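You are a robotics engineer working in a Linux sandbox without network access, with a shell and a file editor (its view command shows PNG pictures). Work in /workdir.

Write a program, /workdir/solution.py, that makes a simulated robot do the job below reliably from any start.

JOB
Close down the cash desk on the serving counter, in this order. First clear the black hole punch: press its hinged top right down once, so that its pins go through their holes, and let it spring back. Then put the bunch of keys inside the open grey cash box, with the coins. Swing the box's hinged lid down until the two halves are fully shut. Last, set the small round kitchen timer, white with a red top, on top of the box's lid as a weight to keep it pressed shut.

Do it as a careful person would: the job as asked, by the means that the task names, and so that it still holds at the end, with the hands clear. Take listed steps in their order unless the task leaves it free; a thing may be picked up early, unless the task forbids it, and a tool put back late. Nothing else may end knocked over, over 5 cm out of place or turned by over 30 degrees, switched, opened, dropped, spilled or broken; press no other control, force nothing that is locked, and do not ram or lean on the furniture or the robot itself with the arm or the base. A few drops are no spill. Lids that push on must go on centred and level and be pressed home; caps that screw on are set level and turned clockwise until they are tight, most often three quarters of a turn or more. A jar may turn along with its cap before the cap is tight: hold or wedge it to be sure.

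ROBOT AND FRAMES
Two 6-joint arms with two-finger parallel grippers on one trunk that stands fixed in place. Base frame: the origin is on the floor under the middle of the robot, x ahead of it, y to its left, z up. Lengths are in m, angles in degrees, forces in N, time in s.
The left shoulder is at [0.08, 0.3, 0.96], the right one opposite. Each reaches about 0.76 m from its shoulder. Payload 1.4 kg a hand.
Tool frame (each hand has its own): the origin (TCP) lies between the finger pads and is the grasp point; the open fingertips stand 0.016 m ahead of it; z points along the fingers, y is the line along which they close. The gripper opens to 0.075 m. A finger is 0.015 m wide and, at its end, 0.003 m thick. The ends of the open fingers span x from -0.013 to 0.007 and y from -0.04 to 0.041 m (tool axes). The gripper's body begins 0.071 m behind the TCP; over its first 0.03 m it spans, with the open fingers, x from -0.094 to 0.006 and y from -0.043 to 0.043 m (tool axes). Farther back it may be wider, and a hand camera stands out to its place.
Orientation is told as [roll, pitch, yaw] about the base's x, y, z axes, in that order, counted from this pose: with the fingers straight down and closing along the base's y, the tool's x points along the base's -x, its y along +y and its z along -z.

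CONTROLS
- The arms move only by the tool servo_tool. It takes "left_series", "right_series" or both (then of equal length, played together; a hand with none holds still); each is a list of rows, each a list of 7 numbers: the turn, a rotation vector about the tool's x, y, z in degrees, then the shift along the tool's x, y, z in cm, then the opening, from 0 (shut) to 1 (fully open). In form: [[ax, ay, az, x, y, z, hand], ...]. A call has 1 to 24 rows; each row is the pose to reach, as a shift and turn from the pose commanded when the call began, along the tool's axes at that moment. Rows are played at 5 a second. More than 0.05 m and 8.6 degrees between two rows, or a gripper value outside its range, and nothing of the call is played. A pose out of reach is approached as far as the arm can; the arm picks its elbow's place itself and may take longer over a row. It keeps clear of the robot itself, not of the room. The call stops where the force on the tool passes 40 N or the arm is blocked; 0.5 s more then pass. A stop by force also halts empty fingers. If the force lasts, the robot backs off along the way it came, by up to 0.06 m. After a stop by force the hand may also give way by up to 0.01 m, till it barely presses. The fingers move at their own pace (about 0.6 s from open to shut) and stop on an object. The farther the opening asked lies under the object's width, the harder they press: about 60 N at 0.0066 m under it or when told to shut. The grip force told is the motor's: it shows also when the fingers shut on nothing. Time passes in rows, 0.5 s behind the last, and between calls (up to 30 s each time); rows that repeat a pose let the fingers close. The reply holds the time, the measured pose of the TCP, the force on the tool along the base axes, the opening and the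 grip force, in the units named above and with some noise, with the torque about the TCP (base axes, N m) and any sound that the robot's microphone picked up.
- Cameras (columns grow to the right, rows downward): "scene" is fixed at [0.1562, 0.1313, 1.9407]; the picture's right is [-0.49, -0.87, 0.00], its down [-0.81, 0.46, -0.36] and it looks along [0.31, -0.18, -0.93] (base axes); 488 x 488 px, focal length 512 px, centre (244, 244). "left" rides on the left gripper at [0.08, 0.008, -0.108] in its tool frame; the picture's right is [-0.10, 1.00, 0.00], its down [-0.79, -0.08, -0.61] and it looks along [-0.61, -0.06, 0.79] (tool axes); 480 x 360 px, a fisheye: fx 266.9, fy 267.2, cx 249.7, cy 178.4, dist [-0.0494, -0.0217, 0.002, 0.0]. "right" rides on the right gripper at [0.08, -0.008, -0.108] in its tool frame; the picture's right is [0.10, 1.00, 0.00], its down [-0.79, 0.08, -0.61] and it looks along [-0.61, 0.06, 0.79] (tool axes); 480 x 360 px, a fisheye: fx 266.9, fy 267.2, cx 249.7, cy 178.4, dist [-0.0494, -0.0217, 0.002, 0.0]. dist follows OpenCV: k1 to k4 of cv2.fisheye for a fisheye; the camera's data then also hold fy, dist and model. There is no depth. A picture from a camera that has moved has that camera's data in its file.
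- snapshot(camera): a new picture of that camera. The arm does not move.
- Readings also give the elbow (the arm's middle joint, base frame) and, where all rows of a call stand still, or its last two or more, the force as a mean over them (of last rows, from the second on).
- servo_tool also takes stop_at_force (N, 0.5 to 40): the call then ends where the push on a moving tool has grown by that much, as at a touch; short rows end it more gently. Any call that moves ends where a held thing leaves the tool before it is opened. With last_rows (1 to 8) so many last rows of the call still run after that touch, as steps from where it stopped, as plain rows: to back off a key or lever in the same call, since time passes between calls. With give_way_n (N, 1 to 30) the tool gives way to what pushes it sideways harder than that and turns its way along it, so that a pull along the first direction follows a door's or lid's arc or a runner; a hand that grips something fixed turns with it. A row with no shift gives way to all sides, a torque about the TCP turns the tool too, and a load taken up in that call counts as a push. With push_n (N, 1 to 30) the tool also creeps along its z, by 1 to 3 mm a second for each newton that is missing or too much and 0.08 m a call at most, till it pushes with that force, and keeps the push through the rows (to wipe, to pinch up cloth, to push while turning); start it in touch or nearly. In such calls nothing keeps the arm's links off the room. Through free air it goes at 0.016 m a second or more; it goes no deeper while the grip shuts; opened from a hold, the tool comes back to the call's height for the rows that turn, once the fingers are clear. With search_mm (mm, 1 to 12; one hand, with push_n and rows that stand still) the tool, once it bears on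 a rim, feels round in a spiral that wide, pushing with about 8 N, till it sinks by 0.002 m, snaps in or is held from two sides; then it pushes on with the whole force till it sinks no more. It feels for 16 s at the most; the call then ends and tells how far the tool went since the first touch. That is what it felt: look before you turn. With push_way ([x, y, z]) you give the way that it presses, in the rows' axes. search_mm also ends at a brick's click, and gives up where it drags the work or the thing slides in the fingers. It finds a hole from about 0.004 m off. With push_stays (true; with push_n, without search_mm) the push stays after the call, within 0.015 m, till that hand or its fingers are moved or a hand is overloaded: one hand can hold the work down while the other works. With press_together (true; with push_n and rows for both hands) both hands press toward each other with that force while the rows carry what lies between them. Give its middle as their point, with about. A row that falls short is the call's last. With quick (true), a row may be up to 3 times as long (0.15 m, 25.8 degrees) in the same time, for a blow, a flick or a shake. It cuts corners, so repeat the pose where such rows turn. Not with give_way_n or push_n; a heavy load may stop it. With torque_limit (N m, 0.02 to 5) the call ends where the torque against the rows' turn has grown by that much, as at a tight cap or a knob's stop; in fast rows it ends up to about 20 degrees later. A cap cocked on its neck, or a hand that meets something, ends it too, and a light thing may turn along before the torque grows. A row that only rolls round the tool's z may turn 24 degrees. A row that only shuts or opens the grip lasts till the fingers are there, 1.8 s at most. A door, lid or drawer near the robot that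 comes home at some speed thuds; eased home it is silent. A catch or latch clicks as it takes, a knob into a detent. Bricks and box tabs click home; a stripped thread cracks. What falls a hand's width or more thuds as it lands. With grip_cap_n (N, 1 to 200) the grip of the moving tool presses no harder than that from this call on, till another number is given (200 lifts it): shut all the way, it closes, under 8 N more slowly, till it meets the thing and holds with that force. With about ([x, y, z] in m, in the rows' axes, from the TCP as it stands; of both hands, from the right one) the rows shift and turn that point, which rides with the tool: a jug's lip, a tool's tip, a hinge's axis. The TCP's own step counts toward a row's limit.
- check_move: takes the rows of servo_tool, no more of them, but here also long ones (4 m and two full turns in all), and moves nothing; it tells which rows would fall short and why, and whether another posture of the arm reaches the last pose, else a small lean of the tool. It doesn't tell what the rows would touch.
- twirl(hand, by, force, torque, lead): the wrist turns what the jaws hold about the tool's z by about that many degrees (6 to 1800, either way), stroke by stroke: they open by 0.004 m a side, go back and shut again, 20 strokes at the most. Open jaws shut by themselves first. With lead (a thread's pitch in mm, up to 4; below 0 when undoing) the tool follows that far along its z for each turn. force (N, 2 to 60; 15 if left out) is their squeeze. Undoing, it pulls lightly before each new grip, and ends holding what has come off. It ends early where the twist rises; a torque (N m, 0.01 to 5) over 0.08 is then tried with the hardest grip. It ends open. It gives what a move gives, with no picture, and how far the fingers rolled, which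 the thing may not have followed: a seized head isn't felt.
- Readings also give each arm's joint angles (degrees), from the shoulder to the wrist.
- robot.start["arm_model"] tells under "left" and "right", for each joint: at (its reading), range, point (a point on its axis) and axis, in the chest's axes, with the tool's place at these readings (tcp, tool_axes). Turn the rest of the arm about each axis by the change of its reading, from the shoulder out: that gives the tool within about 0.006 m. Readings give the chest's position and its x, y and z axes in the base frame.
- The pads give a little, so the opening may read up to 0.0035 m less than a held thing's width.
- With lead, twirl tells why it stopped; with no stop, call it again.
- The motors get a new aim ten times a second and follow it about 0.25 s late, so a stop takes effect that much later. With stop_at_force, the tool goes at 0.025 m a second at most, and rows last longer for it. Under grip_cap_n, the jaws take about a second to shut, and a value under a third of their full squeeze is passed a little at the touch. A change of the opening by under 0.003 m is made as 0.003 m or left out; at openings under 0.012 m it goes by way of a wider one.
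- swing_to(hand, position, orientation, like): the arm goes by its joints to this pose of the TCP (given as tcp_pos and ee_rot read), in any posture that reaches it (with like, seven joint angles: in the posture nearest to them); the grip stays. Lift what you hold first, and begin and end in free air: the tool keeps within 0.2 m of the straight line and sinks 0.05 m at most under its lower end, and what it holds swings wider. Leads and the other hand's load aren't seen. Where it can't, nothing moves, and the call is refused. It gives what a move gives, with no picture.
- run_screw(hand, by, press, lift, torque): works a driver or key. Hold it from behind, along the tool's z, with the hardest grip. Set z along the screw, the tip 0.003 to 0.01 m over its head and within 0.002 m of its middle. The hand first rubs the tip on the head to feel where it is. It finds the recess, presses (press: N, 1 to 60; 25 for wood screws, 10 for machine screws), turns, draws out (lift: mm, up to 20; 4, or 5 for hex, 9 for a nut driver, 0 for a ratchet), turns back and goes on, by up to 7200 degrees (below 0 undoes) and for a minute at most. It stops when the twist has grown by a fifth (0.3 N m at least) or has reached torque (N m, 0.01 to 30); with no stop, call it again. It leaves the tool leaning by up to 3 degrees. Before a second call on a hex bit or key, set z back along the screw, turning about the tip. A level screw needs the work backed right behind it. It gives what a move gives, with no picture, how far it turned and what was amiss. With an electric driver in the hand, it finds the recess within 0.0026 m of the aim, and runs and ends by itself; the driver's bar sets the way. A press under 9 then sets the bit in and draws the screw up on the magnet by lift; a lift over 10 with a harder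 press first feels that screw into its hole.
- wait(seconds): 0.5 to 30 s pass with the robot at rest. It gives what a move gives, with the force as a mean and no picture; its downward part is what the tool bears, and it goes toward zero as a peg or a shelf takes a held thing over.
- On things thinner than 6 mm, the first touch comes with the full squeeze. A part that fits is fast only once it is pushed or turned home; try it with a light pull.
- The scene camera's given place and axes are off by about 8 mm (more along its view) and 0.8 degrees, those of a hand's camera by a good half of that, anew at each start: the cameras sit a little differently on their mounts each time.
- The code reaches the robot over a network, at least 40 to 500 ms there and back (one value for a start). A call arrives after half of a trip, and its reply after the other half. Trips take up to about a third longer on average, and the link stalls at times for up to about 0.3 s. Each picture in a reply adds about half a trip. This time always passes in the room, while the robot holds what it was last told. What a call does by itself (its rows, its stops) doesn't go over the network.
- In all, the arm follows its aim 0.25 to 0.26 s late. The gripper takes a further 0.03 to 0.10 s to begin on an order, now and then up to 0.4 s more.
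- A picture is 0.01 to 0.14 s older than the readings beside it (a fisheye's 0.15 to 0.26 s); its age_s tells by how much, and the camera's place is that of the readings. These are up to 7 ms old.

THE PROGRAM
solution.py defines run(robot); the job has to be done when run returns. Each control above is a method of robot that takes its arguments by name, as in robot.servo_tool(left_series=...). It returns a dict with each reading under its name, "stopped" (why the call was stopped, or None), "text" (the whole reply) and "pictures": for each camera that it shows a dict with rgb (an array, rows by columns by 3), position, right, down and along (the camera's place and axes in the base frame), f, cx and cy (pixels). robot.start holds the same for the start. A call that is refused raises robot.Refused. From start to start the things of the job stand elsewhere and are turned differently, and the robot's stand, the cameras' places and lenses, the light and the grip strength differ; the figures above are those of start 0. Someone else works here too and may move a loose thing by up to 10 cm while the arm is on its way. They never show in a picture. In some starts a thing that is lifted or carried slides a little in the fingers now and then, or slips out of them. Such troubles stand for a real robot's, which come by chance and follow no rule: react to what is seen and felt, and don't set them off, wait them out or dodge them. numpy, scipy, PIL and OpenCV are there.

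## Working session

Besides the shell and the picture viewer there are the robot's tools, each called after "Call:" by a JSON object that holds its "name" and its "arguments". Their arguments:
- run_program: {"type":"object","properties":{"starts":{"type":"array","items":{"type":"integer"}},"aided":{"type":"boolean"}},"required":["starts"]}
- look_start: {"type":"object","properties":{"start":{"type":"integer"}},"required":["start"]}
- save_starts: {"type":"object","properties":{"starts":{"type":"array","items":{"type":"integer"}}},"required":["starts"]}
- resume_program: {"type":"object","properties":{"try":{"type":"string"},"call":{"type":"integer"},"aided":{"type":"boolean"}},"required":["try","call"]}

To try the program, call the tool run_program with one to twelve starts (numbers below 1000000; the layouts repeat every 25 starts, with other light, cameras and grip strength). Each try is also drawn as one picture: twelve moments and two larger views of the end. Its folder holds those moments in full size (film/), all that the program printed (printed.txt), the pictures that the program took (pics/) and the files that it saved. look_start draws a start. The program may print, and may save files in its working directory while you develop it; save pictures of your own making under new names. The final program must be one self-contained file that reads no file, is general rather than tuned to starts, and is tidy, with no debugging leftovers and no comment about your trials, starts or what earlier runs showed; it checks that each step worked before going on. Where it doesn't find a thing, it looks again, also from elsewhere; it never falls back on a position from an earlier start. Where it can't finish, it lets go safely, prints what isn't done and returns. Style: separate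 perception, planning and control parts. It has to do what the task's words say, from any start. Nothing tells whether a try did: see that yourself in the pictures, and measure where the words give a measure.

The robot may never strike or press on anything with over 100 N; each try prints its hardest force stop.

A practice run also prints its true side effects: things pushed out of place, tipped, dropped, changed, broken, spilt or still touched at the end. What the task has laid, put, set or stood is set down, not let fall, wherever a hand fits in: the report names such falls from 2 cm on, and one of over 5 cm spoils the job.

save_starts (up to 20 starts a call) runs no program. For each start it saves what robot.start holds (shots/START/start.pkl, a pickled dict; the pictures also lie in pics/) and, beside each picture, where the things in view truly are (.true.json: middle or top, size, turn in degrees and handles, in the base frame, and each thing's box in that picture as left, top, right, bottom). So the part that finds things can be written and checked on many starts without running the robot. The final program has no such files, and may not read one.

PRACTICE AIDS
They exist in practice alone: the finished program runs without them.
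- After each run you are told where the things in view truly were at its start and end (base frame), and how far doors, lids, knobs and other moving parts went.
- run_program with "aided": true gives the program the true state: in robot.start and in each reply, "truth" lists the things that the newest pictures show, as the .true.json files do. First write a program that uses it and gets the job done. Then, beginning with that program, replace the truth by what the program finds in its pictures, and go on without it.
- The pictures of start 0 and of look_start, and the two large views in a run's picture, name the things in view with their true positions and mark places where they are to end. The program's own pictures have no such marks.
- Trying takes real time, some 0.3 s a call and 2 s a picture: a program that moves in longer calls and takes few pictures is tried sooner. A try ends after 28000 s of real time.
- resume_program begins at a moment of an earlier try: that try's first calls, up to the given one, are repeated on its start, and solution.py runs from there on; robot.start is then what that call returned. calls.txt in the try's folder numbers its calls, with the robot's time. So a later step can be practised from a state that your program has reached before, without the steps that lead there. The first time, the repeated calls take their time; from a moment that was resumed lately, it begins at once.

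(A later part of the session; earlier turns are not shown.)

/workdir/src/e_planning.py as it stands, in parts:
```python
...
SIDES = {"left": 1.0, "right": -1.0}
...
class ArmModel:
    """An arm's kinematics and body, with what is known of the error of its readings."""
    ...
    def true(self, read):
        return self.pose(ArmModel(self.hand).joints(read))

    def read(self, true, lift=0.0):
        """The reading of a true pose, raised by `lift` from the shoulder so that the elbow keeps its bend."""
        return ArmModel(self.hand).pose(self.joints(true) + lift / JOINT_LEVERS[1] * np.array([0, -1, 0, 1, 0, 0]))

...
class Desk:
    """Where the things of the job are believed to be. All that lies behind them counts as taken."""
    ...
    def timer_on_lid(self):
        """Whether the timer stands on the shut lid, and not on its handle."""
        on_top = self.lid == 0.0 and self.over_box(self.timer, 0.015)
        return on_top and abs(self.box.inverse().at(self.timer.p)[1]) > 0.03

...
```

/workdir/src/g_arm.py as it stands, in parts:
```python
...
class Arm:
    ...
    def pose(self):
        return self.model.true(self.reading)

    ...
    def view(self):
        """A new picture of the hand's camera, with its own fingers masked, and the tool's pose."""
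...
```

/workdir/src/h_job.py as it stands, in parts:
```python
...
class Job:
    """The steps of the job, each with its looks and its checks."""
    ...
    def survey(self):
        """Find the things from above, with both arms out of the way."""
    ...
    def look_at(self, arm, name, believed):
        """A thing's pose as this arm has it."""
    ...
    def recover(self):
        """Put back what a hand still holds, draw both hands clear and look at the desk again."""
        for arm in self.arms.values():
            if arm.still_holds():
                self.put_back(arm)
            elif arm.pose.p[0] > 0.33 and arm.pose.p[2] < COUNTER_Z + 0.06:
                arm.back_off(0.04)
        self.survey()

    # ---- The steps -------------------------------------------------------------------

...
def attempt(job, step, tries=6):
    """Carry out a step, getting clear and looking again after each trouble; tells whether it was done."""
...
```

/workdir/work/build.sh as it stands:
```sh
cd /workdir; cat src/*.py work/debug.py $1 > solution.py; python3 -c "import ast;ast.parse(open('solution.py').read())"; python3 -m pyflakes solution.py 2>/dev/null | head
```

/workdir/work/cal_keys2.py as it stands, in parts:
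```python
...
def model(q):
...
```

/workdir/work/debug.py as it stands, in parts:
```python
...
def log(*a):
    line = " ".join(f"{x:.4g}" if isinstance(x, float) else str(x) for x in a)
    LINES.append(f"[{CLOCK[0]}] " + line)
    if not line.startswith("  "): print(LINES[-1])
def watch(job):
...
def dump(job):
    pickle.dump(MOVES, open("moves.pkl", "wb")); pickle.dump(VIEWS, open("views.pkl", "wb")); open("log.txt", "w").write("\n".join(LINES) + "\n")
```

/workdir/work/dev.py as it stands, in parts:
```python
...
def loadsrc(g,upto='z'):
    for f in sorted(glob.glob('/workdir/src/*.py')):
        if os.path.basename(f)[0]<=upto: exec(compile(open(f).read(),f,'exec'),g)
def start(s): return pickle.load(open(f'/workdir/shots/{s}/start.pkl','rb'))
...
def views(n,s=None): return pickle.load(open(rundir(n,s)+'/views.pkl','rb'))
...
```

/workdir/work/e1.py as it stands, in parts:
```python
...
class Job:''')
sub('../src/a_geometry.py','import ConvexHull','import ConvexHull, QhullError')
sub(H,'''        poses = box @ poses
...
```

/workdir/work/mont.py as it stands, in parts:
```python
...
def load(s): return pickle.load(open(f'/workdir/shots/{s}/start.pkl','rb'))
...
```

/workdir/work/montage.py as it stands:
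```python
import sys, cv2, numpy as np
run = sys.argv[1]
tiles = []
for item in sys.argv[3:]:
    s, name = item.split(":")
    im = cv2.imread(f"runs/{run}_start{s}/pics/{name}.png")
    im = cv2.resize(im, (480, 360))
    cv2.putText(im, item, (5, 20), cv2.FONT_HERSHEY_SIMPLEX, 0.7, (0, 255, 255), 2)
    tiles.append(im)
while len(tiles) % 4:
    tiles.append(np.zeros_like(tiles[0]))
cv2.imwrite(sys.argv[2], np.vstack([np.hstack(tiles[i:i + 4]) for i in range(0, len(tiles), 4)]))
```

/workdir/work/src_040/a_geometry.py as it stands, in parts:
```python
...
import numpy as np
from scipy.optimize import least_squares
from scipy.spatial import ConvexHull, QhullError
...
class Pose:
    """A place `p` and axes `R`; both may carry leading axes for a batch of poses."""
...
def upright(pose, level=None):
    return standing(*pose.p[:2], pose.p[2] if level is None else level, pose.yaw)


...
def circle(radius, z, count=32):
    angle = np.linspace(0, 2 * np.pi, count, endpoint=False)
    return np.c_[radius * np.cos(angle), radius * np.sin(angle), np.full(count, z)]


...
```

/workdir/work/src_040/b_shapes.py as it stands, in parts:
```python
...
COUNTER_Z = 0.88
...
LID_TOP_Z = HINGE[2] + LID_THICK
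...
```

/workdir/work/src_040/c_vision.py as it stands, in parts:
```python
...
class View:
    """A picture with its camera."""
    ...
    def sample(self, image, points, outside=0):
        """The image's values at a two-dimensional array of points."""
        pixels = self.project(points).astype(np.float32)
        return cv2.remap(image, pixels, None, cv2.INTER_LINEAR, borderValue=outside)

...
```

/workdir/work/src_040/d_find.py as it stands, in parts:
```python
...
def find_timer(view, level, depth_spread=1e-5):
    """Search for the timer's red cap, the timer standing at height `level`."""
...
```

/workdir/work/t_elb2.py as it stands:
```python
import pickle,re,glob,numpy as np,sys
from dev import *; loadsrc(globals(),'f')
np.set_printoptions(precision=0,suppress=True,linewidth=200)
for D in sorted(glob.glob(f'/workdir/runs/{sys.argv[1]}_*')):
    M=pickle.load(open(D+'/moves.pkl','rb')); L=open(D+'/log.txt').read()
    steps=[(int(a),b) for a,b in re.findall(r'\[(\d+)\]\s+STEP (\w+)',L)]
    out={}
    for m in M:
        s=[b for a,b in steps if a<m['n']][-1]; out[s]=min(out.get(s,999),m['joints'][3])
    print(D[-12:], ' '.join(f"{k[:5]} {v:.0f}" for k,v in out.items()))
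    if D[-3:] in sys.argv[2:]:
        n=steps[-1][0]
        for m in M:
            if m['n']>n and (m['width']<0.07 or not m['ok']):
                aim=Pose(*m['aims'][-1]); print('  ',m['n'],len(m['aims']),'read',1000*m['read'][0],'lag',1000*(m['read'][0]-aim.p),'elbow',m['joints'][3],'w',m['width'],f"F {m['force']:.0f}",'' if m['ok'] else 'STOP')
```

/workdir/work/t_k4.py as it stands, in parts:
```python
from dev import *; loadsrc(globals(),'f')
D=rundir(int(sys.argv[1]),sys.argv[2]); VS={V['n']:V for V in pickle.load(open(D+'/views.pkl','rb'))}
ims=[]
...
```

View /workdir/work/m.png

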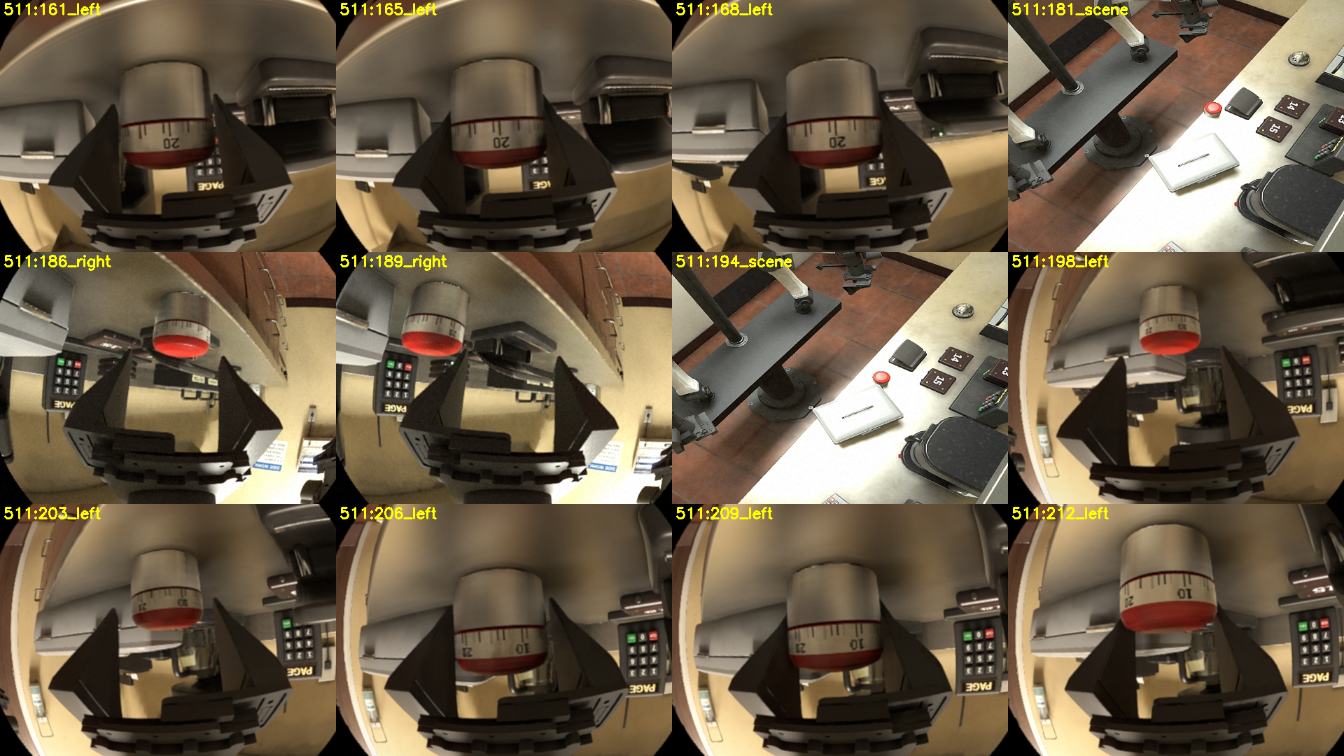

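Call:
{"name": "run_program", "arguments": {"starts": [511,520]}}

```text
start 511: the program ran to its end; ended at 328 s after 162 calls; force stops 0; side effects: none; picture: runs/045_start511/film.png
truly, at the start (base frame, m): hole punch lever middle [0.56, 0.26, 0.938], turned to -0.0 degrees (shut 0.0, open 16.0); bunch of keys middle [0.583, -0.342, 0.883], turned 108.0 degrees; cash box top [0.571, -0.087, 0.884], turned 61.0 degrees; cash box lid middle [0.457, -0.025, 1.014], turned to 105.0 degrees (shut 0.0, open 105.0); kitchen timer middle [0.541, 0.139, 0.897], turned 137.0 degrees; hole punch middle [0.57, 0.26, 0.899], turned -90.0 degrees; coin middle [0.517, -0.145, 0.885], turned 5.0 degrees; coin middle [0.563, -0.166, 0.885], turned 165.0 degrees; dial middle [0.541, 0.139, 0.928], turned to 0.0 degrees (shut 0.0, open 355.0); coin middle [0.538, -0.099, 0.885], turned -35.0 degrees; coin middle [0.583, -0.12, 0.885], turned 125.0 degrees; cash box middle [0.571, -0.087, 0.906], turned 61.0 degrees; coin middle [0.559, -0.054, 0.885], turned -75.0 degrees; coin middle [0.604, -0.075, 0.885], turned 85.0 degrees; card reader cancel key middle [0.69, -0.411, 0.905], slid to -0.0 (shut 0.0, open 0.002); card reader enter key middle [0.685, -0.443, 0.905], slid to -0.0 (shut 0.0, open 0.002)
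truly, at the end (base frame, m): hole punch lever middle [0.56, 0.26, 0.938], turned to -0.0 degrees (shut 0.0, open 16.0); cash box lid middle [0.573, -0.088, 0.956], turned to -0.0 degrees (shut 0.0, open 105.0); kitchen timer middle [0.533, -0.067, 0.98], turned 113.0 degrees; hole punch middle [0.57, 0.26, 0.899], turned -90.0 degrees; guest pager middle [0.72, 0.35, 0.89], turned -90.0 degrees; guest pager middle [0.72, 0.21, 0.89], turned -90.0 degrees; dial middle [0.533, -0.067, 1.01], turned to 0.0 degrees (shut 0.0, open 355.0); desk bell middle [0.62, 0.62, 0.911], turned 90.0 degrees
truly, parts that move: hole punch lever turns from 0 (shut) to 16 (open) degrees: -0 at the start, -0 to 16 on the way, -0 at the end; cash box lid turns from 0 (shut) to 105 (open) degrees: 105 at the start, -0 to 105 on the way, -0 at the end; dial turns from 0 (shut) to 355 (open) degrees: 0 at the start, 0 to 0 on the way, 0 at the end; card reader cancel key slides from 0 (shut) to 2 (open) mm: -0 at the start, -0 to -0 on the way, -0 at the end; card reader enter key slides from 0 (shut) to 2 (open) mm: -0 at the start, -0 to -0 on the way, -0 at the end; card reader five key slides from 0 (shut) to 2 (open) mm: -0 at the start, -0 to -0 on the way, -0 at the end; coffee machine switch turns from -7 (shut) to 7 (open) degrees: -7 at the start, -7 to -7 on the way, -7 at the end; butter lid turns from 0 (shut) to 95 (open) degrees: -0 at the start, -0 to -0 on the way, -0 at the end
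[39] heard: thud
[112] heard: click
weight_lid: the timer is not seen standing on the lid
The cash desk is closed down.

start 520: the program ran to its end; ended at 302 s after 155 calls; force stops 0; side effects: none; picture: runs/045_start520/film.png
truly, at the start (base frame, m): hole punch lever middle [0.46, 0.16, 0.938], turned to -0.0 degrees (shut 0.0, open 16.0); bunch of keys middle [0.477, -0.47, 0.883], turned -156.0 degrees; cash box top [0.465, -0.163, 0.884], turned -137.0 degrees; cash box lid middle [0.554, -0.258, 1.014], turned to 105.0 degrees (shut 0.0, open 105.0); kitchen timer middle [0.483, 0.04, 0.897], turned 12.0 degrees; coin middle [0.432, -0.235, 0.885], turned 47.0 degrees; coin middle [0.395, -0.201, 0.885], turned -153.0 degrees; hole punch middle [0.47, 0.16, 0.899], turned -90.0 degrees; coin middle [0.466, -0.198, 0.885], turned 87.0 degrees; coin middle [0.43, -0.164, 0.885], turned -113.0 degrees; cash box middle [0.465, -0.163, 0.906], turned -137.0 degrees; coin middle [0.5, -0.162, 0.885], turned 127.0 degrees; coin middle [0.464, -0.128, 0.885], turned -73.0 degrees; desk bell middle [0.52, 0.52, 0.911], turned 90.0 degrees; dial middle [0.483, 0.04, 0.928], turned to 0.0 degrees (shut 0.0, open 355.0); guest pager middle [0.62, 0.25, 0.89], turned -90.0 degrees
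truly, at the end (base frame, m): hole punch lever middle [0.46, 0.16, 0.938], turned to -0.0 degrees (shut 0.0, open 16.0); bunch of keys middle [0.465, -0.156, 0.889], turned 179.0 degrees; cash box top [0.465, -0.163, 0.884], turned -137.0 degrees; cash box lid middle [0.463, -0.162, 0.956], turned to -0.0 degrees (shut 0.0, open 105.0); kitchen timer middle [0.434, -0.131, 0.98], turned -40.0 degrees; coin middle [0.432, -0.235, 0.885], turned 47.0 degrees; desk bell middle [0.52, 0.52, 0.911], turned 90.0 degrees; coin middle [0.466, -0.199, 0.885], turned 87.0 degrees; dial middle [0.434, -0.131, 1.01], turned to 0.0 degrees (shut 0.0, open 355.0); hole punch middle [0.47, 0.16, 0.899], turned -90.0 degrees; cash box middle [0.465, -0.163, 0.906], turned -137.0 degrees; card reader cancel key middle [0.59, -0.511, 0.905], slid to -0.0 (shut 0.0, open 0.002); card reader enter key middle [0.585, -0.543, 0.905], slid to -0.0 (shut 0.0, open 0.002); coin middle [0.5, -0.162, 0.885], turned 127.0 degrees; card reader five key middle [0.619, -0.533, 0.911], slid to -0.0 (shut 0.0, open 0.002); guest pager middle [0.62, 0.25, 0.89], turned -90.0 degrees
truly, parts that move: hole punch lever turns from 0 (shut) to 16 (open) degrees: -0 at the start, -0 to 16 on the way, -0 at the end; cash box lid turns from 0 (shut) to 105 (open) degrees: 105 at the start, -0 to 105 on the way, -0 at the end; dial turns from 0 (shut) to 355 (open) degrees: 0 at the start, 0 to 0 on the way, 0 at the end; card reader cancel key slides from 0 (shut) to 2 (open) mm: -0 at the start, -0 to -0 on the way, -0 at the end; card reader enter key slides from 0 (shut) to 2 (open) mm: -0 at the start, -0 to -0 on the way, -0 at the end; butter lid turns from 0 (shut) to 95 (open) degrees: -0 at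 the start, -0 to -0 on the way, -0 at the end; coffee machine lid turns from 0 (shut) to 100 (open) degrees: -0 at the start, -0 to -0 on the way, -0 at the end; card reader five key slides from 0 (shut) to 2 (open) mm: -0 at the start, -0 to -0 on the way, -0 at the end
[38] heard: thud
[112] heard: click
The cash desk is closed down.
```

```bash
cd /workdir && grep -n "still_holds\|stretch_cost" src/*.py && cat > work/mk_resume.py <<'E'
"""Test driver: rebuild the job's state of a logged try at a call, and go on with the timer step's recovery."""
import sys, pickle, numpy as np
D, n = sys.argv[1], int(sys.argv[2])
V = [v for v in pickle.load(open(D + '/views.pkl', 'rb')) if v['n'] < n][-1]
M = [m for m in pickle.load(open(D + '/moves.pkl', 'rb')) if m['n'] < n and len(m['aims']) == 6 and 0.05 < m['width'] < 0.07 and m['ok']][-1]
state = dict(fix=V['fix'], desk=V['desk'], arms=V['arms'], hand=M['hand'], picked=M['read'])
np.set_printoptions(precision=8)
open('/workdir/work/x_resume.py', 'w').write(f'''

from numpy import array
STATE = {state!r}
def run(robot):
    robot.start["pictures"] = {{h: robot.snapshot(camera=h)["pictures"][h] for h in SIDES}}
    job = Job(robot); watch(job)
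    job.scene_fix = Pose(*STATE["fix"])
    job.desk = Desk(**{{k: Pose(*x) if isinstance(x, tuple) else x for k, x in STATE["desk"].items()}}); job.desk.timer = None
    for h, arm in job.arms.items():
        a = STATE["arms"][h]; arm.model = ArmModel(h, a["err"]); arm.model.base = a["base"]
        arm.mount, arm.told_mount, arm.mount_match = Pose(*a["mount"]), Pose(*a["told"]), 1.0
        arm.reply = dict(robot.start)
    arm = job.arms[STATE["hand"]]; arm.opening = 0.0; job.picked_at = arm.model.true(Pose(*STATE["picked"]))
    print("width at the stop", arm.width, "holding", arm.holding)
    try:
        log("  STEP weight_lid"); job.recover(); print("timer after recovery", job.desk.timer.p)
        print(attempt(job, job.weight_lid))
    finally:
        dump(job)
'''.replace('np.float64', 'float'))
E
python3 work/mk_resume.py runs/044_start511 141 && sh work/build.sh work/x_resume.py; sed -n '139,143p;179,183p' runs/044_start511/calls.txt
```

```text
src/f_plans.py:29:def stretch_cost(arm, poses):
src/f_plans.py:166:    cost = (u / 0.02) ** 2 + 2.0 * (v > 0) + stretch_cost(arm, above)
src/f_plans.py:178:        cost = (swing / 50) ** 2 + tilt / 60 + ((height - 0.025) / 0.008) ** 2 + stretch_cost(arm, paths[:, -1])
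src/g_arm.py:151:    def still_holds(self):
src/h_job.py:225:        if arm.still_holds():
src/h_job.py:233:            if arm.still_holds():
139 263.7 s servo_tool
140 263.8 s snapshot
141 269.7 s servo_tool
142 271.3 s servo_tool
143 272.1 s swing_to
179 354.0 s servo_tool
180 354.1 s snapshot
181 357.0 s servo_tool
182 358.4 s servo_tool
183 359.4 s servo_tool
```

Call:
{"name": "resume_program", "arguments": {"try": "044_start511", "call": 141}}

```text
start 511: the program ran to its end; ended at 524 s after 115 calls; force stops 0; side effects: none; picture: runs/046_start511/film.png
truly, at the start (base frame, m): hole punch lever middle [0.56, 0.26, 0.938], turned to -0.0 degrees (shut 0.0, open 16.0); bunch of keys middle [0.583, -0.342, 0.883], turned 108.0 degrees; cash box top [0.571, -0.087, 0.884], turned 61.0 degrees; cash box lid middle [0.457, -0.025, 1.014], turned to 105.0 degrees (shut 0.0, open 105.0); kitchen timer middle [0.541, 0.139, 0.897], turned 137.0 degrees; hole punch middle [0.57, 0.26, 0.899], turned -90.0 degrees; coin middle [0.517, -0.145, 0.885], turned 5.0 degrees; coin middle [0.563, -0.166, 0.885], turned 165.0 degrees; dial middle [0.541, 0.139, 0.928], turned to 0.0 degrees (shut 0.0, open 355.0); coin middle [0.538, -0.099, 0.885], turned -35.0 degrees; coin middle [0.583, -0.12, 0.885], turned 125.0 degrees; cash box middle [0.571, -0.087, 0.906], turned 61.0 degrees; coin middle [0.559, -0.054, 0.885], turned -75.0 degrees; coin middle [0.604, -0.075, 0.885], turned 85.0 degrees; card reader cancel key middle [0.69, -0.411, 0.905], slid to -0.0 (shut 0.0, open 0.002); card reader enter key middle [0.685, -0.443, 0.905], slid to -0.0 (shut 0.0, open 0.002)
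truly, at the end (base frame, m): hole punch lever middle [0.56, 0.26, 0.938], turned to -0.0 degrees (shut 0.0, open 16.0); cash box lid middle [0.573, -0.088, 0.956], turned to -0.0 degrees (shut 0.0, open 105.0); kitchen timer middle [0.534, -0.066, 0.98], turned 98.0 degrees; card reader cancel key middle [0.69, -0.411, 0.905], slid to -0.0 (shut 0.0, open 0.002); dial middle [0.534, -0.066, 1.01], turned to 0.2 degrees (shut 0.0, open 355.0); card reader enter key middle [0.685, -0.443, 0.905], slid to -0.0 (shut 0.0, open 0.002); cash box middle [0.571, -0.087, 0.906], turned 61.0 degrees; card reader five key middle [0.719, -0.433, 0.911], slid to -0.0 (shut 0.0, open 0.002); card reader middle [0.76, -0.44, 0.906], turned -100.0 degrees; coffee machine switch middle [0.775, -0.158, 0.898], turned to -7.0 degrees (shut -7.0, open 7.0); hole punch middle [0.57, 0.26, 0.899], turned -90.0 degrees
truly, parts that move: hole punch lever turns from 0 (shut) to 16 (open) degrees: -0 at the start, -0 to 16 on the way, -0 at the end; cash box lid turns from 0 (shut) to 105 (open) degrees: 105 at the start, -0 to 105 on the way, -0 at the end; dial turns from 0 (shut) to 355 (open) degrees: 0 at the start, 0 to 0.2 on the way, 0.2 at the end; card reader cancel key slides from 0 (shut) to 2 (open) mm: -0 at the start, -0 to -0 on the way, -0 at the end; card reader enter key slides from 0 (shut) to 2 (open) mm: -0 at the start, -0 to -0 on the way, -0 at the end; card reader five key slides from 0 (shut) to 2 (open) mm: -0 at the start, -0 to -0 on the way, -0 at the end; coffee machine switch turns from -7 (shut) to 7 (open) degrees: -7 at the start, -7 to -7 on the way, -7 at the end; butter lid turns from 0 (shut) to 95 (open) degrees: -0 at the start, -0 to -0 on the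 way, -0 at the end
width at the stop 0.0137 holding True
timer after recovery [0.5 0.1 0.9]
weight_lid: the hand does not see the timer as expected
weight_lid: the timer has slid in the fingers
[38] STOPPED stopped in row 2 (left hand): the held thing left the tool; the commanded pose is now the measured one
weight_lid: the timer is not seen standing on the lid
True
```

```bash
cd /workdir/work && python3 t_elb2.py 046 511 | head -40; grep -v sink ../runs/046_start511/log.txt | grep -v "see box\|see punch\|lid 0" | cut -c1-130; cd ..; python3 work/montage.py 046 work/m.png $(ls runs/046_start511/pics | grep png | sed 's/.png//' | awk -F_ '{print "511:"$0}' | tail -12); python3 -c "
import cv2; im=cv2.imread('work/m.png'); cv2.imwrite('work/m.png', cv2.resize(im,None,fx=0.7,fy=0.7))"
```

```text
046_start511 weigh 50
   1 4 read [ 563.  135. 1002.] lag [0. 1. 0.] elbow 83.0 w 0.0 F 0 
   30 6 read [623. 142. 899.] lag [-2. -1.  3.] elbow 69.0 w 0.0615 F 5 
   31 2 read [623. 142. 899.] lag [-2. -1.  3.] elbow 69.0 w 0.0611 F 5 
   33 4 read [616. 144. 906.] lag [ -8.   2. -15.] elbow 66.0 w 0.0611 F 5 
   34 4 read [622. 142. 922.] lag [ -8.   1. -20.] elbow 63.4 w 0.0605 F 1 
   35 1 read [623. 142. 925.] lag [ -7.   1. -22.] elbow 63.7 w 0.0605 F 7 
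   37 4 read [623. 142. 926.] lag [ -7.   1. -22.] elbow 63.6 w 0.0605 F 5 
   38 2 read [612. 145. 954.] lag [-0. -0. -8.] elbow 61.7 w 0.0361 F 8 STOP
   39 4 read [611. 144. 953.] lag [-1. -1. -1.] elbow 62.0 w 0.0 F 1 
   40 6 read [588. 143. 982.] lag [ 4. -0. -7.] elbow 64.4 w 0.0 F 6 
   57 6 read [609. 145. 897.] lag [-0. -1.  5.] elbow 73.4 w 0.0617 F 6 
   58 2 read [608. 145. 898.] lag [-0. -1.  5.] elbow 73.5 w 0.0611 F 2 
   60 4 read [602. 148. 904.] lag [ -8.   1. -13.] elbow 70.5 w 0.0611 F 6 
   61 4 read [608. 147. 916.] lag [ -9.   2. -24.] elbow 68.6 w 0.0611 F 5 
   62 2 read [611. 144. 927.] lag [ -8.   2. -26.] elbow 67.5 w 0.0611 F 4 
   64 5 read [600. 136. 982.] lag [ -4.   4. -23.] elbow 61.0 w 0.0611 F 6 
   65 3 read [ 597.  110. 1014.] lag [ -4.   2. -22.] elbow 56.9 w 0.0611 F 3 
   66 9 read [ 511.  -36. 1032.] lag [ -4.   4. -10.] elbow 51.6 w 0.0611 F 4 
   69 4 read [ 522.  -47. 1014.] lag [-5.  5. -9.] elbow 53.0 w 0.0611 F 3 
   70 4 read [534. -57. 994.] lag [ -7.   6. -12.] elbow 49.9 w 0.0611 F 8 
   71 1 read [537. -60. 995.] lag [ -6.   5. -11.] elbow 50.1 w 0.0611 F 10 
   72 2 read [539. -62. 991.] lag [ -4.   4. -10.] elbow 51.7 w 0.0611 F 8 
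   73 2 read [540. -62. 984.] lag [ -3.   3. -12.] elbow 53.6 w 0.0611 F 7 
   74 2 read [540. -63. 983.] lag [-1.  1. -8.] elbow 55.4 w 0.0611 F 6 
   75 2 read [541. -63. 983.] lag [ 0.  1. -3.] elbow 57.6 w 0.0611 F 12 
   76 2 read [541. -64. 983.] lag [ 2. -1.  2.] elbow 59.2 w 0.0611 F 8 
   77 2 read [541. -64. 983.] lag [ 4. -2.  7.] elbow 61.6 w 0.0611 F 8 
   78 2 read [542. -64. 982.] lag [ 6. -3. 11.] elbow 63.5 w 0.0611 F 10 
[0]   mount left 0.2427 [ 12.8  -3.5 -11.5]
[0]   mount right 0.4168 [-1.1  2.3  7.4]
[0]   STEP weight_lid
[5]   see timer [542.8 147.2 880. ] 0.0 match 0.57 share 1.00
[5]   plan timer left cost 4.1 [-23.4  25.4  93.4  21.5  23.7  22.3]
[9]   see timer [542.5 144.2 878.2] -0.0 match 0.46 share 1.00
[12]   see timer [542.5 144.2 878.2] -0.0 match 0.00 share 0.00
[12]   TROUBLE the hand does not see the timer as expected
[17]   see timer [630.9 139.4 880. ] 0.0 match 0.69 share 1.00
[17]   plan timer left cost 4.7 [-19.3  44.   64.2  29.4  16.6  14.3]
[21]   see timer [628.5 136.5 879.6] 0.0 match 0.45 share 1.00
[25]   see timer [629.5 139.3 880.4] 0.0 match 0.47 share 1.00
[29]   see timer [628.8 139.3 881.3] 0.0 match 0.44 share 0.84
[29]   miss [ 0.2 -0.  -0.5]
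[31]   grip 0.0611
[36]   held [37.2 -0.3 28.9] 0.5286 0.0605 [ -6.7   1.  -21.9]
[36]   see timer [37.2 -0.3 28.9] -170.4 match 0.53 share 0.76
[36]   TROUBLE the timer has slid in the fingers
[38] STOPPED stopped in row 2 (left hand): the held thing left the tool; the commanded pose is now the measured one
[44]   see timer [616.7 142.9 880. ] 0.0 match 0.71 share 1.00
[44]   plan timer left cost 4.7 [-20.2  41.1  69.   28.7  19.9  17.9]
[48]   see timer [614.3 140.4 879.8] -0.0 match 0.49 share 1.00
[51]   see timer [615.5 142.9 880.3] -0.0 match 0.51 share 1.00
[56]   see timer [614.4 143.1 881.4] 0.0 match 0.50 share 0.77
[56]   miss [ 2.1  1.6 -2.2]
[58]   grip 0.0611
[63]   held [19.5 -0.  14.5] 0.5708 0.0611 [ -8.2   1.9 -25.6]
[63]   see timer [19.5 -0.  14.5] -169.5 match 0.60 share 0.54
[68]   held [18.9 -0.2 15. ] 0.5327 0.0611 [ -3.5   4.3 -10.1]
[68]   see timer [18.9 -0.2 15. ] -169.0 match 0.56 share 0.54
[85]   see timer [544.6 -64.5 964.5] -0.0 match 0.26 share 1.00
[85]   TROUBLE the timer is not seen standing on the lid
[86]   see timer [544.6 -64.5 964.5] 0.0 match 0.27 share 1.00
[88]   see timer [  0.   0. 880.] 0.0 match 0.00 share 0.00
[91]   see timer [  0.   0. 880.] 0.0 match 0.00 share 0.00
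[93]   see timer [  0.   0. 880.] 0.0 match 0.00 share 0.00
[96]   see timer [  0.   0. 880.] 0.0 match 0.00 share 0.00
[98]   see timer [  0.   0. 880.] 0.0 match 0.00 share 0.00
[101]   see timer [  0.   0. 880.] 0.0 match 0.00 share 0.00
[107]   see timer [  0.   0. 880.] 0.0 match 0.00 share 0.00
[109]   see timer [  0.   0. 880.] 0.0 match 0.00 share 0.00
[111]   see timer [  0.   0. 880.] 0.0 match 0.00 share 0.00
[113]   see timer [550.5 -63.2 964.7] -0.0 match 0.55 share 0.97
```

View /workdir/work/m.png

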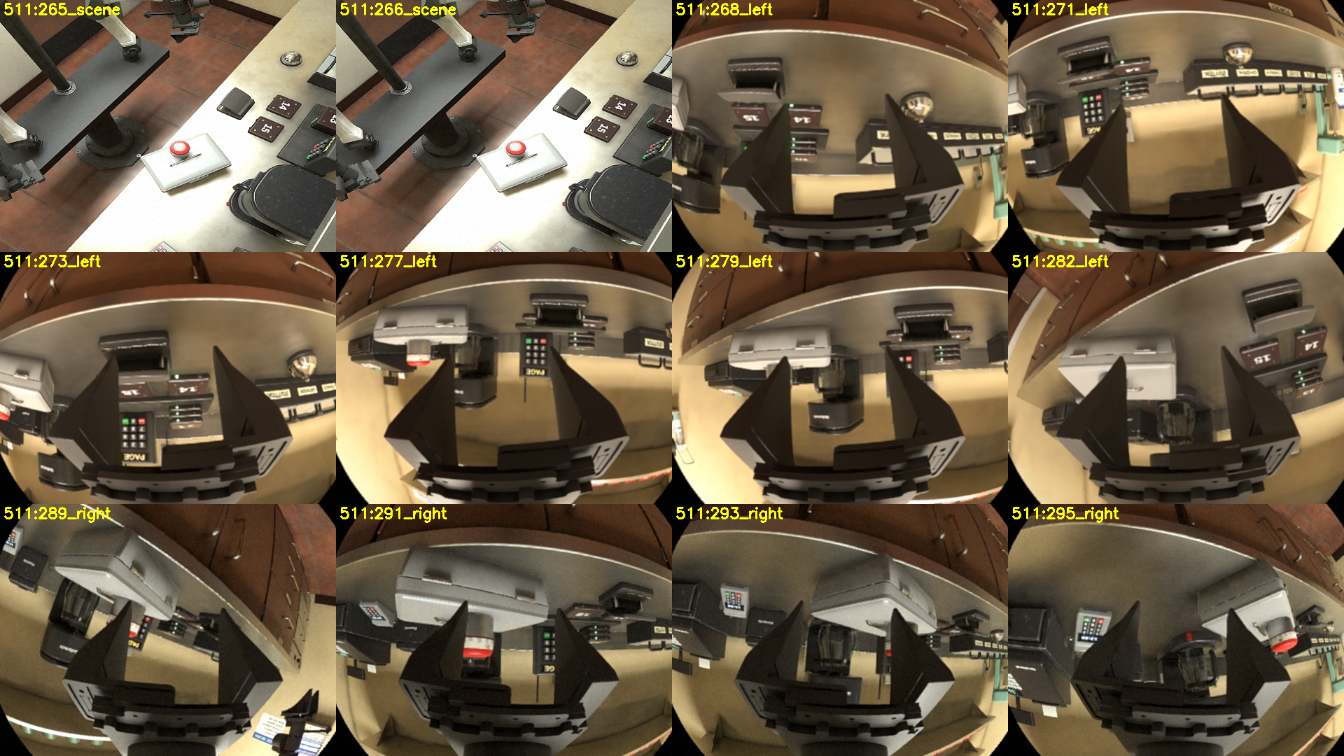

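```bash
cd /workdir && grep -n "^def \|^class " src/c_vision.py src/d_find.py && sed -n '/^def red/,/^def find_punch/p;' src/d_find.py | head -5; awk '/^def (.*timer.*|.*red.*)\(/{p=1} /^def /{if($0 !~ /timer|red/)p=0} p' src/c_vision.py src/d_find.py; python3 - <<'E'
import cv2,numpy as np
im=cv2.imread('/workdir/runs/046_start511/pics/265_scene.png'); r=im.astype(int); m=(r[...,2]-r[...,1]>90); ys,xs=np.nonzero(m); y,x=int(np.median(ys)),int(np.median(xs))
cv2.imwrite('/workdir/work/a.png',cv2.resize(im[y-40:y+40,x-40:x+40],None,fx=5,fy=5,interpolation=cv2.INTER_NEAREST))
E
```

```text
src/c_vision.py:11:class View:
src/c_vision.py:73:class EdgeMap:
src/c_vision.py:114:def search(score, spread, blurs, count):
src/c_vision.py:128:def visible_edges(solids, creases, eye, spacing):
src/d_find.py:4:class Sighting:
src/d_find.py:15:def fit(edges, model, guess, spread, pivot=None, blurs=EdgeMap.BLURS, count=500, bonus=None):
src/d_find.py:34:def judge(edges, model, pose):
src/d_find.py:40:def seen_from(view, parts, pose, spacing):
src/d_find.py:44:def box_edges(view, pose, angle, spacing):
src/d_find.py:53:def colour_edges(view):
src/d_find.py:57:def work_area(step):
src/d_find.py:63:def peaks(points, values, spacing, count):
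src/d_find.py:72:def sweep(edges, model, places, yaws, blur, count, spacing):
src/d_find.py:78:def flat_spread(shift, yaw):
src/d_find.py:82:def mottling(view, brightness, points):
src/d_find.py:87:def find_box(view, edges, before=None):
src/d_find.py:130:def track_box(view, edges, guess, angle, spread, pivot):
src/d_find.py:148:def dark_edges(view):
src/d_find.py:152:def track_punch(view, guess):
src/d_find.py:165:def lever_is_up(view, punch):
src/d_find.py:171:def find_punch(view):
src/d_find.py:194:def redness(view):
src/d_find.py:199:def find_timer(view, level, depth_spread=1e-5):
src/d_find.py:220:def track_timer(view, guess, spread):
src/d_find.py:231:def find_keys(view, edges, level, depth_spread=1e-5):
src/d_find.py:263:def find_fingers(view, width):
def redness(view):
    colours = view.log_colours()
    return colours[..., 0] - np.maximum(colours[..., 1], colours[..., 2]) - np.abs(colours[..., 1] - colours[..., 2])


def redness(view):
    colours = view.log_colours()
    return colours[..., 0] - np.maximum(colours[..., 1], colours[..., 2]) - np.abs(colours[..., 1] - colours[..., 2])


def find_timer(view, level, depth_spread=1e-5):
    """Search for the timer's red cap, the timer standing at height `level`."""
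    red = redness(view)
    edges = EdgeMap(view, red, 0.05, signed=True)
    mask = (red > 0.42) & (view.rgb[..., 0] > 60) & ~view.blind
    _, _, stats, centres = cv2.connectedComponentsWithStats(mask.astype(np.uint8))
    disc = np.vstack([circle(r, 0.057, 12) for r in (0.008, 0.016, 0.024)])
    found = [Sighting(standing(0, 0, level))]
    for index in 1 + np.argsort(-stats[1:, cv2.CC_STAT_AREA])[:8]:
        guess = standing(*view.on_level(centres[index], level + 0.055)[:2], level)
        if stats[index, cv2.CC_STAT_AREA] < 40 or not (0.3 < guess.p[0] < 0.85 and abs(guess.p[1]) < 0.75):
            continue
        model = seen_from(view, ([TIMER_CAP], []), guess, 0.003)
        sighting = fit(edges, model, guess, [0.01, 0.01, 0.01, 0.012, 0.012, depth_spread], count=300)
        inside = sighting.pose.apply(disc)
        inside = inside[view.sees(inside)]
        filled = np.mean(view.sample(red, inside[None]) > 0.15) if len(inside) else 0.0
        found.append(replace(sighting, match=sighting.match * filled))
    return max(found, key=lambda s: s.merit)


def track_timer(view, guess, spread):
    """Fit the whole timer near where it is believed to be."""
    edges, sighting = colour_edges(view), Sighting(guess)
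    for share, blurs in ((1.0, EdgeMap.BLURS), (0.4, (2.0, 1.0))):
        model = seen_from(view, ([TIMER], TIMER_SEAMS), sighting.pose, 0.003)
        sighting = fit(edges, model, sighting.pose, share * np.array(spread), sighting.pose.at(0.03 * UP), blurs)
    cap = sighting.pose.apply(TIMER_CAP_SIDE)
    near_side = cap[np.argsort(np.linalg.norm(cap - view.pose.p, axis=1))[:5]]
    return sighting if np.median(view.sample(redness(view), near_side[None])) > 0.15 else Sighting(guess)
```

View /workdir/work/a.png

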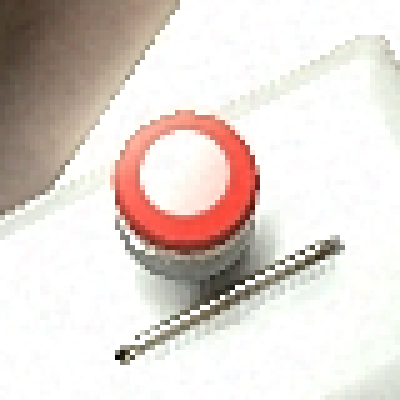

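```bash
cd /workdir && sed -n 1,22p src/a_geometry.py && python3 - <<'E'
def sub(f,a,b):
    s=open(f).read(); assert s.count(a)==1,(f,a,s.count(a)); open(f,'w').write(s.replace(a,b))
sub('src/d_find.py','''    disc = np.vstack([circle(r, 0.057, 12) for r in (0.008, 0.016, 0.024)])
''','''    glare = binary_fill_holes(red > 0.15) & (view.rgb[..., 0] > 230)
    disc = np.vstack([circle(r, 0.057, 12) for r in (0.008, 0.016, 0.024)])
''')
sub('src/d_find.py','np.mean(view.sample(red, inside[None]) > 0.15)','np.mean(view.sample(red + glare, inside[None]) > 0.15)')
sub('src/d_find.py','''"""Search for the timer's red cap, the timer standing at height `level`."""''','''"""Search for the timer's red cap, whose middle may glare, the timer standing at height `level`."""''')
sub('src/h_job.py','''        self.survey()
        if not self.desk.timer_on_lid():
''','''        placed = self.look_at(arm, "timer", self.desk.timer)
        self.survey()
        if self.desk.timer is None:
            self.desk.timer = upright(placed)
        if not self.desk.timer_on_lid():
''')
s=open('src/a_geometry.py').read()
assert 'ndimage' not in s
i=s.index('from scipy'); 
open('src/a_geometry.py','w').write(s[:i]+'from scipy.ndimage import binary_fill_holes\n'+s[i:])
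E
grep -n "^from\|^import" src/a_geometry.py; sed -n 11,60p src/c_vision.py; grep -n "def upright" -A4 src/*.py | head -12
```

```text
"""Close down the cash desk: clear the punch, stow the keys, shut the box, weight its lid.

The file has five parts: geometry, the shapes of things, perception, planning and control.
All lengths are in metres and all poses in the robot's base frame.
"""
from contextlib import suppress
from dataclasses import dataclass, replace
from itertools import product

import cv2
import numpy as np
from scipy.optimize import least_squares
from scipy.spatial import ConvexHull, QhullError
from scipy.spatial.transform import Rotation

# ======================================================================================
# Geometry
# ======================================================================================

UP = np.array([0.0, 0.0, 1.0])
FINGERS_DOWN = np.diag([-1.0, 1.0, -1.0])
RNG = np.random.default_rng(0)
6:from contextlib import suppress
7:from dataclasses import dataclass, replace
8:from itertools import product
10:import cv2
11:import numpy as np
12:from scipy.ndimage import binary_fill_holes
13:from scipy.optimize import least_squares
14:from scipy.spatial import ConvexHull, QhullError
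15:from scipy.spatial.transform import Rotation
class View:
    """A picture with its camera."""

    def __init__(self, picture):
        self.rgb = picture["rgb"]
        u, _, v = np.linalg.svd(np.array([picture["right"], picture["down"], picture["along"]], float).T)
        self.pose = Pose(np.array(picture["position"], float), u @ v)
        self.focal = np.array([picture["f"], picture.get("fy", picture["f"])])
        self.centre = np.array([picture["cx"], picture["cy"]]) - 0.5
        self.lens = np.array(picture["dist"]) if picture.get("model") == "fisheye" else None
        rows, cols = np.indices(self.rgb.shape[:2])
        self.blind = (self.lens is not None) & (np.hypot(cols - self.centre[0], rows - self.centre[1]) > self.focal[0])

    def _stretch(self, angle):
        k, s = self.lens, angle * angle
        return 1 + s * (k[0] + s * (k[1] + s * (k[2] + s * k[3])))

    def project(self, points):
        v = (points - self.pose.p) @ self.pose.R
        if self.lens is None:
            return v[..., :2] / np.maximum(v[..., 2:], 1e-3) * self.focal + self.centre
        off = np.hypot(v[..., 0], v[..., 1]) + 1e-12
        angle = np.minimum(np.arctan2(off, v[..., 2]), 1.5)
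        return v[..., :2] * (angle * self._stretch(angle) / off)[..., None] * self.focal + self.centre

    def rays(self, pixels):
        flat = (np.asarray(pixels, float) - self.centre) / self.focal
        if self.lens is None:
            return unit(np.concatenate([flat, np.ones_like(flat[..., :1])], -1)) @ self.pose.R.T
        angle = radius = np.linalg.norm(flat, axis=-1, keepdims=True)
        for _ in range(10):
            angle = np.minimum(radius / self._stretch(angle), 1.5)
        return np.concatenate([unit(flat) * np.sin(angle), np.cos(angle)], -1) @ self.pose.R.T

    def on_level(self, pixels, z):
        rays = self.rays(pixels)
        return self.pose.p + rays * (z - self.pose.p[2]) / np.minimum(rays[..., 2:], -1e-3)

    def sample(self, image, points, outside=0):
        """The image's values at a two-dimensional array of points."""
        pixels = self.project(points).astype(np.float32)
        return cv2.remap(image, pixels, None, cv2.INTER_LINEAR, borderValue=outside)

    def sees(self, points):
        return self.sample(self.blind.astype(np.float32), points[None], 1)[0] < 0.01

    def cover(self, solids, pad):
        """Mark what lies behind these solids as not seen."""
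        mask = np.zeros(self.blind.shape, np.uint8)
        for solid in solids:
src/a_geometry.py:108:def upright(pose, level=None):
src/a_geometry.py-109-    return standing(*pose.p[:2], pose.p[2] if level is None else level, pose.yaw)
src/a_geometry.py-110-
src/a_geometry.py-111-
src/a_geometry.py-112-def between(a, b, step, turn_step):
--
src/e_planning.py:57:def upright_block(pose, half, height, radius=0.011, hollow=False):
src/e_planning.py-58-    return Block(pose @ standing(0, 0, height / 2), (*half, height / 2), radius, hollow)
src/e_planning.py-59-
src/e_planning.py-60-
src/e_planning.py-61-class ArmModel:
```

```bash
cd /workdir/work && cat > t_glare.py <<'E'
from dev import *; loadsrc(globals(),'d')
old={}
for f in sorted(glob.glob('/workdir/work/src_040/[a-d]*.py')): exec(open(f).read(),old)
part=int(sys.argv[1]); items=[]
for D in sorted(glob.glob('/workdir/shots/*')): items.append((D+'/pics/000_scene',COUNTER_Z))
for D in sorted(glob.glob('/workdir/runs/0[34]*')):
    p=sorted(glob.glob(D+'/pics/*_scene.png'))
    if len(p)>2: items+= [(p[1][:-4],COUNTER_Z),(p[-1][:-4],COUNTER_Z+LID_TOP_Z)]
n=0; ms=[]
for f,level in items[part::2]:
    pic=json.load(open(f+'.json')); pic={k:np.array(v) if isinstance(v,list) else v for k,v in pic.items()}; pic['rgb']=cv2.imread(f+'.png')[...,::-1].copy()
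    a=old['find_timer'](old['View'](pic),level); b=find_timer(View(pic),level); n+=1
    d=np.linalg.norm(a.pose.p-b.pose.p); ms.append(b.merit)
    if (a.merit>=.3)!=(b.merit>=.3) or (b.merit>=.3 and d>0.004) or b.merit-a.merit>0.1: print(f[9:],f'old {a.merit:.2f} new {b.merit:.2f} moved {1000*d:.0f}')
print(n,'pictures; found',sum(m>=.3 for m in ms))
E
export OMP_NUM_THREADS=1; (python3 t_glare.py 0 > e1.txt 2>&1 &  python3 t_glare.py 1 > e2.txt 2>&1; wait); cat e1.txt e2.txt
```

```text
shots/365/pics/000_scene old 0.20 new 0.61 moved 0
runs/031_start249/pics/004_scene old 0.53 new 0.64 moved 0
runs/040_start522/pics/004_scene old 0.54 new 0.67 moved 0
132 pictures; found 107
shots/388/pics/000_scene old 0.49 new 0.65 moved 0
runs/039_start511/pics/241_scene old 0.27 new 0.60 moved 0
runs/044_start511/pics/267_scene old 0.28 new 0.63 moved 0
runs/045_start511/pics/191_scene old 0.27 new 0.60 moved 0
runs/046_start511/pics/266_scene old 0.26 new 0.59 moved 0
132 pictures; found 121
```

```bash
cd /workdir && python3 work/final.py && python3 -m pyflakes solution.py; md5sum solution.py; cp solution.py work/keep_047_final.py; diff work/keep_040_final.py solution.py
```

```text
1780 lines; over 130: 0 over 120: 0
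4df1cae2438df9e73f184c32391432a2  solution.py
11a12
> from scipy.ndimage import binary_fill_holes
629c630
<     """Search for the timer's red cap, the timer standing at height `level`."""
---
>     """Search for the timer's red cap, whose middle may glare, the timer standing at height `level`."""
633a635
>     glare = binary_fill_holes(red > 0.15) & (view.rgb[..., 0] > 230)
644c646
<         filled = np.mean(view.sample(red, inside[None]) > 0.15) if len(inside) else 0.0
---
>         filled = np.mean(view.sample(red + glare, inside[None]) > 0.15) if len(inside) else 0.0
770,771c772,774
<     def read(self, true):
<         return ArmModel(self.hand).pose(self.joints(true))
---
>     def read(self, true, lift=0.0):
>         """The reading of a true pose, raised by `lift` from the shoulder so that the elbow keeps its bend."""
>         return ArmModel(self.hand).pose(self.joints(true) + lift / JOINT_LEVERS[1] * np.array([0, -1, 0, 1, 0, 0]))
992a996,1000
> def stretch_cost(arm, poses):
>     """Near full stretch, a loaded arm strays far from its readings."""
>     return shortage(arm.joints(poses)[..., 2], 50.0, 36.0, 0.0)
> 
> 
1123,1124c1131,1133
<     paths = stack([down.shifted(0.035 * UP), down, down.backed(0.04), down.backed(0.075)], 1)
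<     cost = (u / 0.02) ** 2 + 2.0 * (v > 0)
---
>     above = down.shifted(0.035 * UP + 0.012 * unit((arm.base - desk.box.p) * [1, 1, 0]))
>     paths = stack([above, down, down.backed(0.04), down.backed(0.075)], 1)
>     cost = (u / 0.02) ** 2 + 2.0 * (v > 0) + stretch_cost(arm, above)
1136c1145
<         cost = (swing / 50) ** 2 + tilt / 60 + ((height - 0.025) / 0.008) ** 2
---
>         cost = (swing / 50) ** 2 + tilt / 60 + ((height - 0.025) / 0.008) ** 2 + stretch_cost(arm, paths[:, -1])
1284a1294
>         loaded = self.holding and opening is None
1286a1297,1298
>         if loaded and not self.holding:
>             raise Trouble(f"the {self.hand} hand has lost its load")
1292c1304
<             aims += between(aims[-1], self.model.read(pose).shifted(lift * UP), step, min(600 * step, 7.5))
---
>             aims += between(aims[-1], self.model.read(pose, lift), step, min(600 * step, 7.5))
1353a1366,1371
>     def still_holds(self):
>         """Whether there is a load, once fingers that have just lost theirs have had the time to shut."""
>         if self.holding:
>             self.play([self.aim] * 4)
>         return self.holding
> 
1582,1583d1599
<         if not arm.holding:
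<             raise Trouble("the fingers have lost their load")
1592,1593c1608,1610
<         arm.sink(arm.pose, arm.pose.p[2] - COUNTER_Z, lambda: arm.lag[2] > 0.01, 0.007)
<         arm.release(min(arm.width + 0.013, FULL_OPENING))
---
>         if arm.still_holds():
>             arm.sink(arm.pose, arm.pose.p[2] - COUNTER_Z, lambda: arm.lag[2] > 0.01 or not arm.holding, 0.007)
>             arm.release(min(arm.width + 0.013, FULL_OPENING))
1599c1616
<             if arm.holding:
---
>             if arm.still_holds():
1731a1749
>         placed = self.look_at(arm, "timer", self.desk.timer)
1732a1751,1752
>         if self.desk.timer is None:
>             self.desk.timer = upright(placed)
python3.13: No module named pyflakes
```

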